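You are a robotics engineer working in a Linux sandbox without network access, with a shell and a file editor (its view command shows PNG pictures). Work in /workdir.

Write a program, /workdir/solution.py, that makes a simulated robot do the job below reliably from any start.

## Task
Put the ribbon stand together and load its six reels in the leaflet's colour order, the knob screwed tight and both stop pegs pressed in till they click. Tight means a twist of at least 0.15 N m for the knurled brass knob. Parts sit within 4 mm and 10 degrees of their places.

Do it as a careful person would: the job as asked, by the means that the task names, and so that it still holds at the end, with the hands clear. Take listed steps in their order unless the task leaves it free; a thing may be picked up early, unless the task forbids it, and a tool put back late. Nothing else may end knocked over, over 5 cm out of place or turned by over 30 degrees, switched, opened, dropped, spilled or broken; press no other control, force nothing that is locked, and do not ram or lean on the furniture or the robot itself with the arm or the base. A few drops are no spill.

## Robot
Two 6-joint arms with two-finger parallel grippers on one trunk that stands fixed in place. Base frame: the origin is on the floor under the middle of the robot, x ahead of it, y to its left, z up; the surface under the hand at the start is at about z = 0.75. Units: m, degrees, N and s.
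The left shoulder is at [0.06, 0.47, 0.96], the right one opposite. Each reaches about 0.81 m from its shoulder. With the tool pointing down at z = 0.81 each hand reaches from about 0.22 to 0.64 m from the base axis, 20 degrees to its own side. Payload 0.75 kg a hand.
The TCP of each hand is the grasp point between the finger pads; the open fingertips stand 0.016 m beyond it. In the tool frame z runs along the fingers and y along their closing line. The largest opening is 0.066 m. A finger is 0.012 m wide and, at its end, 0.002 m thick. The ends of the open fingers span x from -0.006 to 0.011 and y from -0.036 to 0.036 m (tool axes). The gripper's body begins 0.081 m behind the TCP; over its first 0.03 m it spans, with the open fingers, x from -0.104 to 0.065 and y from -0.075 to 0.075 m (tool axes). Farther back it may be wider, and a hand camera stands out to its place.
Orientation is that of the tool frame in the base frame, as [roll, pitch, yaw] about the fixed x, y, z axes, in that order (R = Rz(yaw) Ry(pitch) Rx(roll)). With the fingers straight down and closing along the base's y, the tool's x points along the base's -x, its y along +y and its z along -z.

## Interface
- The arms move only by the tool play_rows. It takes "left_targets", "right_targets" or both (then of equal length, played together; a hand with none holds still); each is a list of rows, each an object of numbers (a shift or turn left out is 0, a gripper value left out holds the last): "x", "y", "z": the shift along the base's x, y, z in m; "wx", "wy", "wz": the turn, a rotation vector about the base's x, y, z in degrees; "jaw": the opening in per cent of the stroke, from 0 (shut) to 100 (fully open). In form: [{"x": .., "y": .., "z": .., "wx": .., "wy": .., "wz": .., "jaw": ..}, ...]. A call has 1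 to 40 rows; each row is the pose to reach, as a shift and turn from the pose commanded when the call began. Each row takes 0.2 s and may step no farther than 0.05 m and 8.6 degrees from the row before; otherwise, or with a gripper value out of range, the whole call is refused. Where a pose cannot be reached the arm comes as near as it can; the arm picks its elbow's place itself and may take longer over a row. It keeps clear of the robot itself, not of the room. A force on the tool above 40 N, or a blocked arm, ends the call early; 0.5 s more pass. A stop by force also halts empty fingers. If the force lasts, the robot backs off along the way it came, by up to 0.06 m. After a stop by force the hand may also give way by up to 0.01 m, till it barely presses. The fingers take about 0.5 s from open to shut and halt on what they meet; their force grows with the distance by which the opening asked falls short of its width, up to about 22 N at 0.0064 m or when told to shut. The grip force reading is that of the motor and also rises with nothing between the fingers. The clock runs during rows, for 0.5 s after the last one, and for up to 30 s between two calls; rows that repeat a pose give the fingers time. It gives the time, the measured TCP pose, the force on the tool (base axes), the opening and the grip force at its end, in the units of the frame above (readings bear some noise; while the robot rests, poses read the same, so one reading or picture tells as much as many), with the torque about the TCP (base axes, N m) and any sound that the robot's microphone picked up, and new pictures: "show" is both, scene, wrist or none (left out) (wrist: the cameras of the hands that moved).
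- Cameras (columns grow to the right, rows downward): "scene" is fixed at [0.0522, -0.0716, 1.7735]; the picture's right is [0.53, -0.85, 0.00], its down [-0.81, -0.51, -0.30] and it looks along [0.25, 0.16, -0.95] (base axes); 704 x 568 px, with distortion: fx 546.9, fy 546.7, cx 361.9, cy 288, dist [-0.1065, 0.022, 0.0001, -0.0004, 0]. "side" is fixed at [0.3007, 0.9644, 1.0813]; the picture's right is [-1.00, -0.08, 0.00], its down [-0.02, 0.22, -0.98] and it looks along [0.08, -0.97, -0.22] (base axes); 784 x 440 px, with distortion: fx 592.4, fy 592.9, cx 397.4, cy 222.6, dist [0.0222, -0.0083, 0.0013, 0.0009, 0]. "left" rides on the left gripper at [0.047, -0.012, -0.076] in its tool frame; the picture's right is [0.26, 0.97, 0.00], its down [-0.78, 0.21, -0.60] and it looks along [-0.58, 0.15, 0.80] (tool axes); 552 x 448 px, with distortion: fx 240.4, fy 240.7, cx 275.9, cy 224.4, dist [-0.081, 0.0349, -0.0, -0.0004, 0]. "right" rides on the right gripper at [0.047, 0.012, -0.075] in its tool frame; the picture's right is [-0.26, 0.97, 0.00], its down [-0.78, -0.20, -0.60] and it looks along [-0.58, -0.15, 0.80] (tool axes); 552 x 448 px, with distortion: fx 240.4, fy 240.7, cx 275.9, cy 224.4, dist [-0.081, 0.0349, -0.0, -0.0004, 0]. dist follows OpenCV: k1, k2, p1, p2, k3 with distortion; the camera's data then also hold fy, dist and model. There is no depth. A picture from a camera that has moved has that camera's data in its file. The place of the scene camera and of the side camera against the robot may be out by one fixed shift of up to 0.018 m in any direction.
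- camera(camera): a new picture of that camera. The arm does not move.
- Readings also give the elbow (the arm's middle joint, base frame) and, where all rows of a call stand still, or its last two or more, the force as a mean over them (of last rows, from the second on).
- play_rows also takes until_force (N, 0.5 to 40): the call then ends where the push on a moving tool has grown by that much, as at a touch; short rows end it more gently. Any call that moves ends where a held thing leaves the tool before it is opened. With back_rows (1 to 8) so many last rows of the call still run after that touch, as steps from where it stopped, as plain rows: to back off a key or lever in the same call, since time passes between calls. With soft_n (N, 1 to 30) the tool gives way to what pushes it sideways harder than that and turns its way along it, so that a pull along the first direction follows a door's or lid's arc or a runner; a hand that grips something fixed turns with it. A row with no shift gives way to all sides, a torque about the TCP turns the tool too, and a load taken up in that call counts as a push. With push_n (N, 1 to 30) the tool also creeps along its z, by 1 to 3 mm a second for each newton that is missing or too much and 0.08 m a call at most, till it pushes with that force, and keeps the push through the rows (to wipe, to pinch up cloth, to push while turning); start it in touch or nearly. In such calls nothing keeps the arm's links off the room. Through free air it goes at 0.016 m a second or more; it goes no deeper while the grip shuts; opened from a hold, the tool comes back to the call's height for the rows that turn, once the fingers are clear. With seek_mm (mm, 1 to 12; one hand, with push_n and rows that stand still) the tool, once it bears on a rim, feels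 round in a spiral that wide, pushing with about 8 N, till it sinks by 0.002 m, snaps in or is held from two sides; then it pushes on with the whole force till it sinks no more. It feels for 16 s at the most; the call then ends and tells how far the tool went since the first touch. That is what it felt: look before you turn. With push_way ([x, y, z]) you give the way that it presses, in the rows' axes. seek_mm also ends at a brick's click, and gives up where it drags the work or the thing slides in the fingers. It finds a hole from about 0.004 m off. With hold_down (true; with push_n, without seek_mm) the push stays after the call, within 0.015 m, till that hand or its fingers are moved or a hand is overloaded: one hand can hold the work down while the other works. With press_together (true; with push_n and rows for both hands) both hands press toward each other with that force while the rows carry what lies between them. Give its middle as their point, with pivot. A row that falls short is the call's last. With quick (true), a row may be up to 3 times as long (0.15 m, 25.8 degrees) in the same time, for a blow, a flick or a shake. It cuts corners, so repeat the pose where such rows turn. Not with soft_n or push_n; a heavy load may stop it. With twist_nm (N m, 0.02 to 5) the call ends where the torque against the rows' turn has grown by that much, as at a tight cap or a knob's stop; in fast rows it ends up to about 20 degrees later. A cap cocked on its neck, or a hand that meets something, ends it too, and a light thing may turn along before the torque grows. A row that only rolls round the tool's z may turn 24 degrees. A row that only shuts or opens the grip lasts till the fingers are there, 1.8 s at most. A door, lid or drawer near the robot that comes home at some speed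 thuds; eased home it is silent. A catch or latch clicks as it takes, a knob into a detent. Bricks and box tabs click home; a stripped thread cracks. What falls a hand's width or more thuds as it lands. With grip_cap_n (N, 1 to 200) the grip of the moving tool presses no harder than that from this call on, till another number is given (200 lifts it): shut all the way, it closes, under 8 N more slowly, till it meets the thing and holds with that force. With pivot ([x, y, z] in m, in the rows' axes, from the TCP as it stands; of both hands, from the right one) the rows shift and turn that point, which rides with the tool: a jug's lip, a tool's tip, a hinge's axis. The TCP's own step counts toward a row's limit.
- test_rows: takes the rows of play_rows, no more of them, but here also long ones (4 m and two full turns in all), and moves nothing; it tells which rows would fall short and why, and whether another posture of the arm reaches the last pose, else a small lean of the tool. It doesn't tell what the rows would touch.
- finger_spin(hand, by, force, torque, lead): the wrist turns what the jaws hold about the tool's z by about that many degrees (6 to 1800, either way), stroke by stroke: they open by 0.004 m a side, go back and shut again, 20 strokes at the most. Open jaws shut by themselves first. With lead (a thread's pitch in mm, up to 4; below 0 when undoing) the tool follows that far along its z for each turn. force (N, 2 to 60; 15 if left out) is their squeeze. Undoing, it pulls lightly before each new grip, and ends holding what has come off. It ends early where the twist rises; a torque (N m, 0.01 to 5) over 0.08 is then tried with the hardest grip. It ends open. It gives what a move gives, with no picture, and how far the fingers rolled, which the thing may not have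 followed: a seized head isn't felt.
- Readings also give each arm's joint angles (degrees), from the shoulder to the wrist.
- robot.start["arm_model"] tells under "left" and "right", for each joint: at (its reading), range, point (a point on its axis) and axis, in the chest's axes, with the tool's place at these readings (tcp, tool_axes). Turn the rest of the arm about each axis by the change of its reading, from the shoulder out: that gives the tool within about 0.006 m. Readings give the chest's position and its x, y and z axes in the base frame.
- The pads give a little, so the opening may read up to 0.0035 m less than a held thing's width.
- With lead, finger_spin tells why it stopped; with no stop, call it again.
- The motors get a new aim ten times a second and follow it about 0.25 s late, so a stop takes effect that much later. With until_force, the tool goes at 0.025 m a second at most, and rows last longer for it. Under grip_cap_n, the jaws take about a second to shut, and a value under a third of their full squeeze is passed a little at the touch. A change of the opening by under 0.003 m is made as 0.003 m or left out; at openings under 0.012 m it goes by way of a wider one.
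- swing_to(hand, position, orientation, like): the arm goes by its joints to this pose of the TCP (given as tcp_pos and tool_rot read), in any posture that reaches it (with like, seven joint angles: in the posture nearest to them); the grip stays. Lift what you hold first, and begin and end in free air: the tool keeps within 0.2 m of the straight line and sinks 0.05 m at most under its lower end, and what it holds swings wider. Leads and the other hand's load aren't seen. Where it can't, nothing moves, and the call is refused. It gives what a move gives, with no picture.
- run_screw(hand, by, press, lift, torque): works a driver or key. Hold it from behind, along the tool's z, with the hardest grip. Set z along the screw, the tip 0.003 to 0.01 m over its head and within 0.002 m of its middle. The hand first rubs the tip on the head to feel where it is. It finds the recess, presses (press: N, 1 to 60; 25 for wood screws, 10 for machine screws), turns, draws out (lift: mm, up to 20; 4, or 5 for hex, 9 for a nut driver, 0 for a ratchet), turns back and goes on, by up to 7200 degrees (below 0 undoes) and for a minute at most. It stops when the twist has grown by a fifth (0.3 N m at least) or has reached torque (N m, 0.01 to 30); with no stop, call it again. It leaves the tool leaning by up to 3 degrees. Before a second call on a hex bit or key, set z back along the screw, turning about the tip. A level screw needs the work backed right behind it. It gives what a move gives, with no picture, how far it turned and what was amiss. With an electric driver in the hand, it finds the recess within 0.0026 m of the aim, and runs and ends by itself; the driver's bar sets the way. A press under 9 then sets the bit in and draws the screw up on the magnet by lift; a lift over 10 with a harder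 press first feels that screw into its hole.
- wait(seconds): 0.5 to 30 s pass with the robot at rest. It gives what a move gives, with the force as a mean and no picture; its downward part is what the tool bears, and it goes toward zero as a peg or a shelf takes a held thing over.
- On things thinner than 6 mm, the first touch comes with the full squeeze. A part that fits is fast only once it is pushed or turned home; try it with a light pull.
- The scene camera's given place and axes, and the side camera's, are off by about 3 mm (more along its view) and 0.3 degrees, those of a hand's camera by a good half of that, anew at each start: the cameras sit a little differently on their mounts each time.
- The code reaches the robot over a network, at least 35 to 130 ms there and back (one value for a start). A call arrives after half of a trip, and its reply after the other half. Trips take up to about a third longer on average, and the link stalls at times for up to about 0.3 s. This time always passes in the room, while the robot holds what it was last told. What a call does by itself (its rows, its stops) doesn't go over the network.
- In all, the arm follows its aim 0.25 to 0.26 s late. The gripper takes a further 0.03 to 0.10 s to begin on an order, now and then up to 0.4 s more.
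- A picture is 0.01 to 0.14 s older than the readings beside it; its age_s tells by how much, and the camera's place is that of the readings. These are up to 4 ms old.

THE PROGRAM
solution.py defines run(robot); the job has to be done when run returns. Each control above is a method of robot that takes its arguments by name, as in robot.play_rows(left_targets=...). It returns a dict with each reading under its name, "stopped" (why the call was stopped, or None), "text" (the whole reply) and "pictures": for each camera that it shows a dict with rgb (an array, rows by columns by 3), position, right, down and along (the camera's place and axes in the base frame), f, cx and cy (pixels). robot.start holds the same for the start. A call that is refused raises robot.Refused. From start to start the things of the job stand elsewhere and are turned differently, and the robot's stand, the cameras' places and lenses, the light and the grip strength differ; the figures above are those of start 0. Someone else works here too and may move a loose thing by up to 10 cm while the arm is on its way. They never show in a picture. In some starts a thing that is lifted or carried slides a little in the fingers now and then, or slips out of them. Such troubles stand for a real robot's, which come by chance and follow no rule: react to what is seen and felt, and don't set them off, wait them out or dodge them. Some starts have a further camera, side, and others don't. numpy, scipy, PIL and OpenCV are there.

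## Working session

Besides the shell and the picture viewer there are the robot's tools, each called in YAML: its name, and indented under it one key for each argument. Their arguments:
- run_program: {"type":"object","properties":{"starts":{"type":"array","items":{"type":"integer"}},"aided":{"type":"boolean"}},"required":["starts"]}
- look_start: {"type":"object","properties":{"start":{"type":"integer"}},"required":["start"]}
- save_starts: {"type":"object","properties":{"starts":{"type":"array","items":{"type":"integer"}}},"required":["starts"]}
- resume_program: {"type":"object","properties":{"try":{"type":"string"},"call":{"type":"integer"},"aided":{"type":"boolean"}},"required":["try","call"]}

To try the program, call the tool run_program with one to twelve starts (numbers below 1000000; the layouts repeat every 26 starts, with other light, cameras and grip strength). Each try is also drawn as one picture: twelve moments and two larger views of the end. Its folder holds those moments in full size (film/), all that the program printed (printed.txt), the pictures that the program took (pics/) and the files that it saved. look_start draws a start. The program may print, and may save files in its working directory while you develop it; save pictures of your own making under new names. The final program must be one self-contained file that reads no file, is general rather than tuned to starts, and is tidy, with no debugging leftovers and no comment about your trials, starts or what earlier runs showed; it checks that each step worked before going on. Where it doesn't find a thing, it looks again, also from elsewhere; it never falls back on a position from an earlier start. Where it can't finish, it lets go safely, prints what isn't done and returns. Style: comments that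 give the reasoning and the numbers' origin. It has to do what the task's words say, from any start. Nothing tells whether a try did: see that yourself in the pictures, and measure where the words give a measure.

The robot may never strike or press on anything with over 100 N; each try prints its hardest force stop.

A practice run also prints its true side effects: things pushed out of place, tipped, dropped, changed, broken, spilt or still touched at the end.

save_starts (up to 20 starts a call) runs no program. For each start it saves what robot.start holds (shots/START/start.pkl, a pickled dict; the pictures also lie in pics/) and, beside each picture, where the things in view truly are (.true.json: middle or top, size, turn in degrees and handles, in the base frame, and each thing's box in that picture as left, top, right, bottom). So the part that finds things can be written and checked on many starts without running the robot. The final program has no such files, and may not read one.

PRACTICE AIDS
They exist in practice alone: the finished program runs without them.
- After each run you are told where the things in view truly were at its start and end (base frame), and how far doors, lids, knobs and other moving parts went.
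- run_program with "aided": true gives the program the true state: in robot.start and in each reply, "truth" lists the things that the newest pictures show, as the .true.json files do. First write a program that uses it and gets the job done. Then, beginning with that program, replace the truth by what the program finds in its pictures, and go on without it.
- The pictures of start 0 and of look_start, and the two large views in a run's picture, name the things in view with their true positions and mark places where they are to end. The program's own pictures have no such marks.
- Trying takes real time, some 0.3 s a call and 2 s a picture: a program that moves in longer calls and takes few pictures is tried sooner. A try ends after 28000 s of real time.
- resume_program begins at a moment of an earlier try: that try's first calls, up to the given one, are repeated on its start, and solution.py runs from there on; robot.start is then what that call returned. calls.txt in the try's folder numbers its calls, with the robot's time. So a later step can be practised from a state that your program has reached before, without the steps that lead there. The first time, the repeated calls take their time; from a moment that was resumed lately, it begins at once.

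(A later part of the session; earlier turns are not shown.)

View /workdir/start0/pics/000_scene.png

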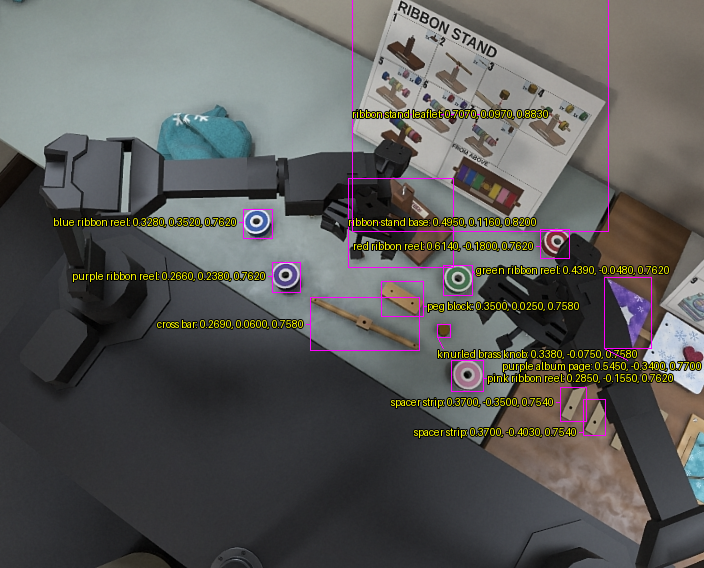

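```bash
cd /workdir; for r in 023 027 028; do echo == $r; cut -c1-200 runs/${r}_start24/printed.txt | tail -n +1 | grep -v '^0\.[0-9]* 0\.' | head -90; done; cat /tmp/dry2.txt
```

```text
== 023
5 see reel share 1.00 n 139 off [1.54 0.66 1.88] [ 0.13 -0.24  0.  ]
8   settle True in 3 [ 1.03 -0.26  0.74] 0.55
9 see reel share 1.00 n 149 off [ 0.04 -0.47  0.32] [ 0.14 -0.37 -0.  ]
12   settle True in 3 [ 0.42 -0.06  0.48] 0.26
w 0.0527 31.0
15 see held share 1.00 n 127 off [-0.41  1.12 -0.3 ] [ 0.19 -0.    0.  ]
  H [ 4.63 -0.1   8.18] [-0.48  0.01 -0.88]
q [-6.25 49.7  68.66 51.23 93.69 57.25]
19 see held share 0.95 n 121 off [-0.   -0.03 -0.09] [ 0.05 -0.01  0.01]
  H [ 4.57 -0.1   8.25] [-0.48  0.01 -0.88]
19 see peek share 0.92 n 242 off [1.16 0.52 2.66] [ 0.04 -0.31 -0.05]
  rel [161.67  -0.07  -3.17] [1. 0. 0.] F [-8.2, -1.1, 2.6]
22   settle True in 3 [-0.34  0.63 -0.25] 0.46
23 see held share 0.99 n 126 off [-0.01  0.02  0.08] [-0.06  0.02 -0.06]
  H [ 4.63 -0.09  8.19] [-0.48  0.01 -0.88]
23 see front share 0.93 n 220 off [ 0.57 -0.89  0.14] [ 0.11 -0.44 -0.02]
  rel [134.11   0.59  -1.16] [ 1. -0. -0.] F [13.1, 2.0, -4.3]
25 see held share 1.00 n 127 off [ 0.   -0.01 -0.02] [ 0.01 -0.    0.03]
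  H [ 4.61 -0.09  8.21] [-0.48  0.01 -0.88]
25 see in share 0.89 n 233 off [ 1.1   0.37 -0.27] [ 0.15 -0.55 -0.04]
  rel [118.2   -0.64  -0.63] [ 1.    0.01 -0.01] F [10.9, 0.9, -4.1]
27 see held share 1.00 n 127 off [0.01 0.   0.01] [-0.01  0.    0.  ]
  H [ 4.61 -0.1   8.2 ] [-0.48  0.01 -0.88]
27 see in share 0.85 n 213 off [ 1.21  0.5  -0.12] [ 0.08 -0.57 -0.06]
  rel [105.44   0.69  -0.31] [ 1.    0.01 -0.01] F [12.8, 1.7, -4.5]
29 see held share 0.88 n 112 off [0.   0.02 0.06] [-0.04  0.01  0.01]
  H [ 4.65 -0.1   8.16] [-0.48  0.01 -0.88]
29 see in share 0.82 n 226 off [ 1.2  -0.08  0.44] [-0.4  -0.35  0.08]
  rel [89.46 -0.37  0.02] [ 1.    0.01 -0.  ] F [12.6, 1.1, -3.7]
ribbon stand b [0.496, 0.205, 0.82] y75 t0 [0.75, 0.891] yellow ribbon  [0.519, 0.29, 0.872] y-15 t90 [0.836, 0.907]
33 see on share 0.94 n 142 off [ 0.18  2.22 -0.37] [ 0.02 -0.01  0.21]
33 see st share 0.88 n 174 off [ 0.38 -0.95  0.05] [-0.28 -0.35  0.08]
  rel [89.95 -0.23 -0.14] [1.   0.01 0.  ] ribbon stand b [0.496, 0.205, 0.82] y75 t0 [0.75, 0.891] yellow ribbon  [0.519, 0.29, 0.872] y-15 t90 [0.836, 0.907]
tip [ 39.91  -0.37 123.51]
35 see on share 0.83 n 90 off [0.59 1.01 0.1 ] [-0.3   0.08  0.56]
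35 see st share 0.69 n 128 off [ 0.99  0.13 -0.77] [-0.54 -0.38  0.03]
  rel [27.85 -0.49  0.08] [1.   0.01 0.  ] ribbon stand b [0.496, 0.205, 0.82] y75 t0 [0.75, 0.891] yellow ribbon  [0.503, 0.232, 0.872] y-15 t90 [0.835, 0.908]
37 see on share 0.87 n 113 off [0.6  0.22 1.05] [-0.28  0.07  0.64]
37 see st share 0.95 n 243 off [ 0.48 -2.25  0.13] [-0.2  -0.42 -0.13]
  rel [30.23 -0.39 -0.03] [ 1.    0.01 -0.  ] ribbon stand b [0.496, 0.205, 0.82] y75 t0 [0.75, 0.891] yellow ribbon  [0.503, 0.232, 0.872] y-15 t90 [0.835, 0.908]
DONE 37
== 027
look diff [-0.19 -0.26  0.01]
wait diff [0.1 0.  0.1]
ribbon stand b [0.496, 0.205, 0.82] y75 t0 [0.75, 0.891] stop peg [0.523, 0.308, 0.9] y70 t3 [0.886, 0.914] stop peg [0.438, -0.095, 0.756] y15 t90 [0.75, 0.763]
4 420.9 moved [ 2.47  0.04 -8.12] F [-2.5, 1.3, 8.0] [-0.04, 0.16, -0.14] 0.0115
ribbon stand b [0.496, 0.205, 0.82] y75 t0 [0.75, 0.891] stop peg [0.526, 0.307, 0.892] y70 t3 [0.878, 0.906] stop peg [0.438, -0.095, 0.756] y15 t90 [0.75, 0.763]
8 423.2 moved [ 2.82 -0.02 -8.31] F [1.0, 2.5, 12.5] [-0.11, 0.23, -0.23] 0.0115
ribbon stand b [0.496, 0.205, 0.82] y75 t0 [0.75, 0.891] stop peg [0.526, 0.307, 0.892] y70 t3 [0.878, 0.906] stop peg [0.438, -0.095, 0.756] y15 t90 [0.75, 0.763]
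12 425.5 moved [ 3.37 -0.34 -8.49] F [-2.7, 2.1, 14.3] [-0.11, 0.3, -0.21] 0.0115
ribbon stand b [0.496, 0.205, 0.82] y75 t0 [0.75, 0.891] stop peg [0.527, 0.307, 0.892] y70 t3 [0.878, 0.906] stop peg [0.438, -0.095, 0.756] y15 t90 [0.75, 0.763]
16 427.8 moved [ 3.79 -0.49 -8.87] F [-3.8, 2.1, 16.7] [-0.11, 0.21, -0.22] 0.0115
ribbon stand b [0.496, 0.205, 0.82] y75 t0 [0.75, 0.891] stop peg [0.527, 0.307, 0.892] y70 t3 [0.878, 0.906] stop peg [0.438, -0.095, 0.756] y15 t90 [0.75, 0.763]
20 430.0 moved [  3.59  -2.95 -14.09] F [-6.9, 1.5, 19.3] [-0.23, 0.29, -0.31] 0.0118
ribbon stand b [0.496, 0.205, 0.82] y75 t0 [0.75, 0.891] stop peg [0.527, 0.305, 0.891] y67 t12 [0.877, 0.906] stop peg [0.438, -0.095, 0.756] y15 t90 [0.75, 0.763]
relaxed [  3.32  -3.76 -14.79]
ribbon stand b [0.496, 0.205, 0.82] y75 t0 [0.75, 0.891] stop peg [0.583, 0.201, 0.757] y93 t90 [0.75, 0.764] stop peg [0.438, -0.095, 0.756] y15 t90 [0.75, 0.763]
ribbon stand b [0.496, 0.205, 0.82] y75 t0 [0.75, 0.891] stop peg [0.583, 0.119, 0.757] y97 t90 [0.749, 0.764] stop peg [0.438, -0.095, 0.756] y15 t90 [0.75, 0.763]
== 028
look diff [ 0.  -0.1  0. ]
wait diff [-0.  -0.   0.1]
ribbon stand b [0.496, 0.205, 0.82] y75 t0 [0.75, 0.891] stop peg [0.523, 0.306, 0.89] y72 t1 [0.876, 0.904] stop peg [0.438, -0.095, 0.756] y15 t90 [0.75, 0.763]
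4 422.7 moved [ 0.32  0.11 -1.2 ] F [-8.1, 1.5, 8.2] [-0.13, 0.2, -0.23] 0.0112
ribbon stand b [0.496, 0.205, 0.82] y75 t0 [0.75, 0.891] stop peg [0.523, 0.306, 0.889] y71 t2 [0.875, 0.903] stop peg [0.438, -0.095, 0.756] y15 t90 [0.75, 0.763]
8 424.9 moved [ 0.78  0.13 -4.02] F [-7.4, 1.5, 10.9] [-0.19, 0.31, -0.32] 0.0115
ribbon stand b [0.496, 0.205, 0.821] y75 t0 [0.75, 0.891] stop peg [0.524, 0.306, 0.886] y71 t2 [0.872, 0.9] stop peg [0.438, -0.095, 0.756] y15 t90 [0.75, 0.763]
12 427.2 moved [ 1.52  0.17 -5.11] F [-6.7, 4.1, 14.8] [-0.17, 0.31, -0.31] 0.0115
ribbon stand b [0.496, 0.205, 0.821] y75 t0 [0.75, 0.891] stop peg [0.524, 0.305, 0.885] y71 t2 [0.871, 0.899] stop peg [0.438, -0.095, 0.756] y15 t90 [0.75, 0.763]
  [11 play_rows] None ['heard: snap']
16 429.5 moved [ 2.27 -0.37 -9.73] F [-12.3, 3.0, 18.8] [-0.1, 0.26, -0.17] 0.0115
ribbon stand b [0.496, 0.205, 0.821] y75 t0 [0.75, 0.892] stop peg [0.525, 0.305, 0.881] y71 t2 [0.867, 0.895] stop peg [0.438, -0.095, 0.756] y15 t90 [0.75, 0.763]
20 431.8 moved [  2.51  -0.64 -11.03] F [-10.9, 4.6, 20.9] [-0.25, 0.37, -0.29] 0.0115
ribbon stand b [0.497, 0.205, 0.821] y75 t0 [0.75, 0.892] stop peg [0.525, 0.305, 0.881] y71 t2 [0.867, 0.895] stop peg [0.438, -0.095, 0.756] y15 t90 [0.75, 0.763]
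relaxed [  1.62  -0.66 -10.94]
ribbon stand b [0.496, 0.205, 0.82] y74 t0 [0.75, 0.891] stop peg [0.525, 0.305, 0.881] y71 t1 [0.867, 0.895] stop peg [0.438, -0.095, 0.756] y15 t90 [0.75, 0.763]
ribbon stand b [0.496, 0.205, 0.82] y74 t0 [0.75, 0.891] stop peg [0.525, 0.305, 0.881] y71 t1 [0.867, 0.895] stop peg [0.438, -0.095, 0.756] y15 t90 [0.75, 0.763]
10 now inf S 4.2 lt30/0.2 w2.1 cr:lt0=0.1 kn:rt42=5.7:lt0=0.0 gr:rt20=1.5 ye:lt28=0.2 bl:lt0=5.3:rt28=0.8 pi:lt28=0.5 pu:rt28=0.5 re:rt28=3.5:lt28=0.4 peg:rt20=0.4 peg:rt20=5.0:lt20=0.2 6s
11 now inf S 9.2 lt45/0.2 w3.7 aside purp 0.4 cr:lt12=0.3 kn:lt0=0.2 gr:rt20=2.1 ye:lt28=0.2 bl:lt0=3.9:rt28=1.0 pi:rt28=3.4:lt28=0.3 pu:lt0=3.6:rt28=0.6 re:rt28=3.3:lt28=0.3 peg:lt20=3.2:rt20=0.5 peg:rt20=3.4:lt20=0.2 6s
12 now inf S 6.2 lt45/0.8 w1.0 aside pink 0.5 cr:lt0=0.0 kn:rt0=3.0:lt0=0.1 gr:rt28=0.5 ye:lt28=0.4 bl:lt20=3.8:rt28=0.4 pi:lt28=0.3 pu:lt20=3.9:rt28=0.3 re:rt28=3.8:lt28=0.3 peg:rt12=3.1 peg:rt0=3.3:lt20=0.2 5s
13 now 1.0 cr:lt0=0.0 kn:rt0=3.1:lt0=0.1 gr:rt28=3.6:lt28=0.4 ye:lt0=4.1:rt28=0.9 bl:lt28=0.3 pi:rt20=0.6 pu:lt28=0.3 re:rt28=0.5 peg:lt20=1.3 peg:FAIL(0,4) 5s
14 now inf S 2.7 lt45/0.1 w1.3 cr:lt14=1.3 kn:lt0=1.3 gr:rt28=3.7:lt28=0.4 ye:lt0=3.7:rt28=0.4 bl:lt28=0.4 pi:rt28=0.4 pu:lt28=0.4 re:rt28=0.4 peg:rt20=3.6:lt20=0.4 peg:rt20=1.3 4s
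15 now inf S 6.3 rt45/0.2 w1.8 aside stop 1.3 cr:rt12=0.2 kn:lt0=3.2:rt0=0.4 gr:rt28=3.4:lt28=0.3 ye:lt0=3.2:rt28=0.3 bl:lt28=0.4 pi:rt28=0.4 pu:lt28=0.3 re:rt20=1.1 peg:lt20=0.3 peg:rt0=5.5:rt20=0.2 6s
16 now inf S 6.0 lt30/0.2 w2.9 cr:lt14=1.2 kn:lt0=0.7 gr:rt28=0.6 ye:lt28=0.3 bl:lt28=3.9:rt28=0.3 pi:rt28=3.5:lt28=0.5 pu:lt0=3.6:rt28=0.3 re:lt36=1.8 peg:lt20=5.0:rt20=0.3 peg:lt20=0.2 4s
17 now inf S 7.9 lt45/0.2 w1.1 aside blue 0.9 aside cros 1.4 cr:rt28=2.7 kn:lt0=0.1 gr:rt0=3.7:lt28=0.6 ye:lt28=4.1:rt28=0.3 bl:lt28=0.4 pi:rt28=0.3 pu:lt28=0.4 re:rt36=0.9 peg:lt12=0.9 peg:lt0=6.1:rt20=0.5 3s
18 now inf S 8.0 lt60/1.5 w1.0 aside purp 0.6 cr:lt12=0.4 kn:rt15=2.7:lt0=0.0 gr:rt0=3.4:lt28=0.3 ye:lt28=3.9:rt28=0.6 bl:lt28=0.6 pi:rt28=0.5 pu:lt28=0.3 re:rt28=0.3 peg:rt0=8.2:lt20=0.2 peg:rt20=0.3 5s
19 now inf S 6.0 lt30/0.2 w2.9 cr:lt12=0.3 kn:lt0=0.4 gr:lt28=0.7 ye:lt28=4.5:rt28=0.7 bl:lt28=0.4 pi:rt28=0.4 pu:lt28=0.3 re:rt28=0.4 peg:rt32=4.0:lt20=0.3 peg:lt20=3.3:rt20=0.3 3s
20 now inf S 5.5 lt45/0.5 w2.5 cr:lt12=0.3 kn:rt0=2.7:lt0=0.0 gr:lt36=0.7 ye:lt28=0.5 bl:lt36=0.8 pi:lt28=0.8 pu:lt36=0.7 re:rt28=3.5:lt28=0.5 peg:rt36=5.0:lt28=0.8 peg:rt20=3.3:lt28=0.5 6s
21 now inf S 3.6 lt30/0.2 w2.2 cr:lt12=0.4 kn:lt0=0.1 gr:lt28=0.3 ye:lt28=4.3:rt28=1.1 bl:lt28=0.4 pi:rt28=0.7 pu:lt28=0.2 re:rt20=4.5 peg:lt20=3.4:lt20=0.2 peg:lt20=5.4:rt20=0.4 7s
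22 now inf S 4.5 rt30/0.2 w2.1 cr:rt12=0.2 kn:lt0=3.1:rt0=0.4 gr:rt20=3.5:lt28=0.4 ye:lt0=3.2:rt28=0.2 bl:lt28=0.4 pi:rt28=0.3 pu:lt28=0.4 re:rt28=0.3 peg:lt20=0.3 peg:rt20=0.3 3s
23 now 0.8 cr:lt28=2.8 kn:rt15=3.3:lt0=0.1 gr:rt28=3.5:lt28=0.5 ye:lt28=4.0:rt28=0.3 bl:lt28=0.4 pi:rt28=0.4 pu:lt28=0.4 re:rt28=0.3 peg:lt12=0.7 peg:FAIL(0,4) 2s
24 now 4.7 S 4.1 lt45/0.5 w2.0 cr:lt0=0.1 kn:lt0=0.1 gr:lt28=1.0 ye:lt28=0.6 bl:lt28=0.6 pi:lt36=1.7 pu:lt28=0.6 re:rt0=5.0:lt28=0.4 peg:lt28=0.7 peg:rt20=3.5:lt28=0.6 6s
25 now inf S 4.1 lt30/0.3 w1.2 cr:lt14=1.2 kn:lt0=0.0 gr:rt28=0.3 ye:lt28=0.3 bl:lt0=3.5:rt28=0.5 pi:lt28=0.5 pu:lt20=3.6:rt28=0.5 re:rt0=3.2:lt28=0.3 peg:rt12=1.7 peg:lt36=1.6 4s
```

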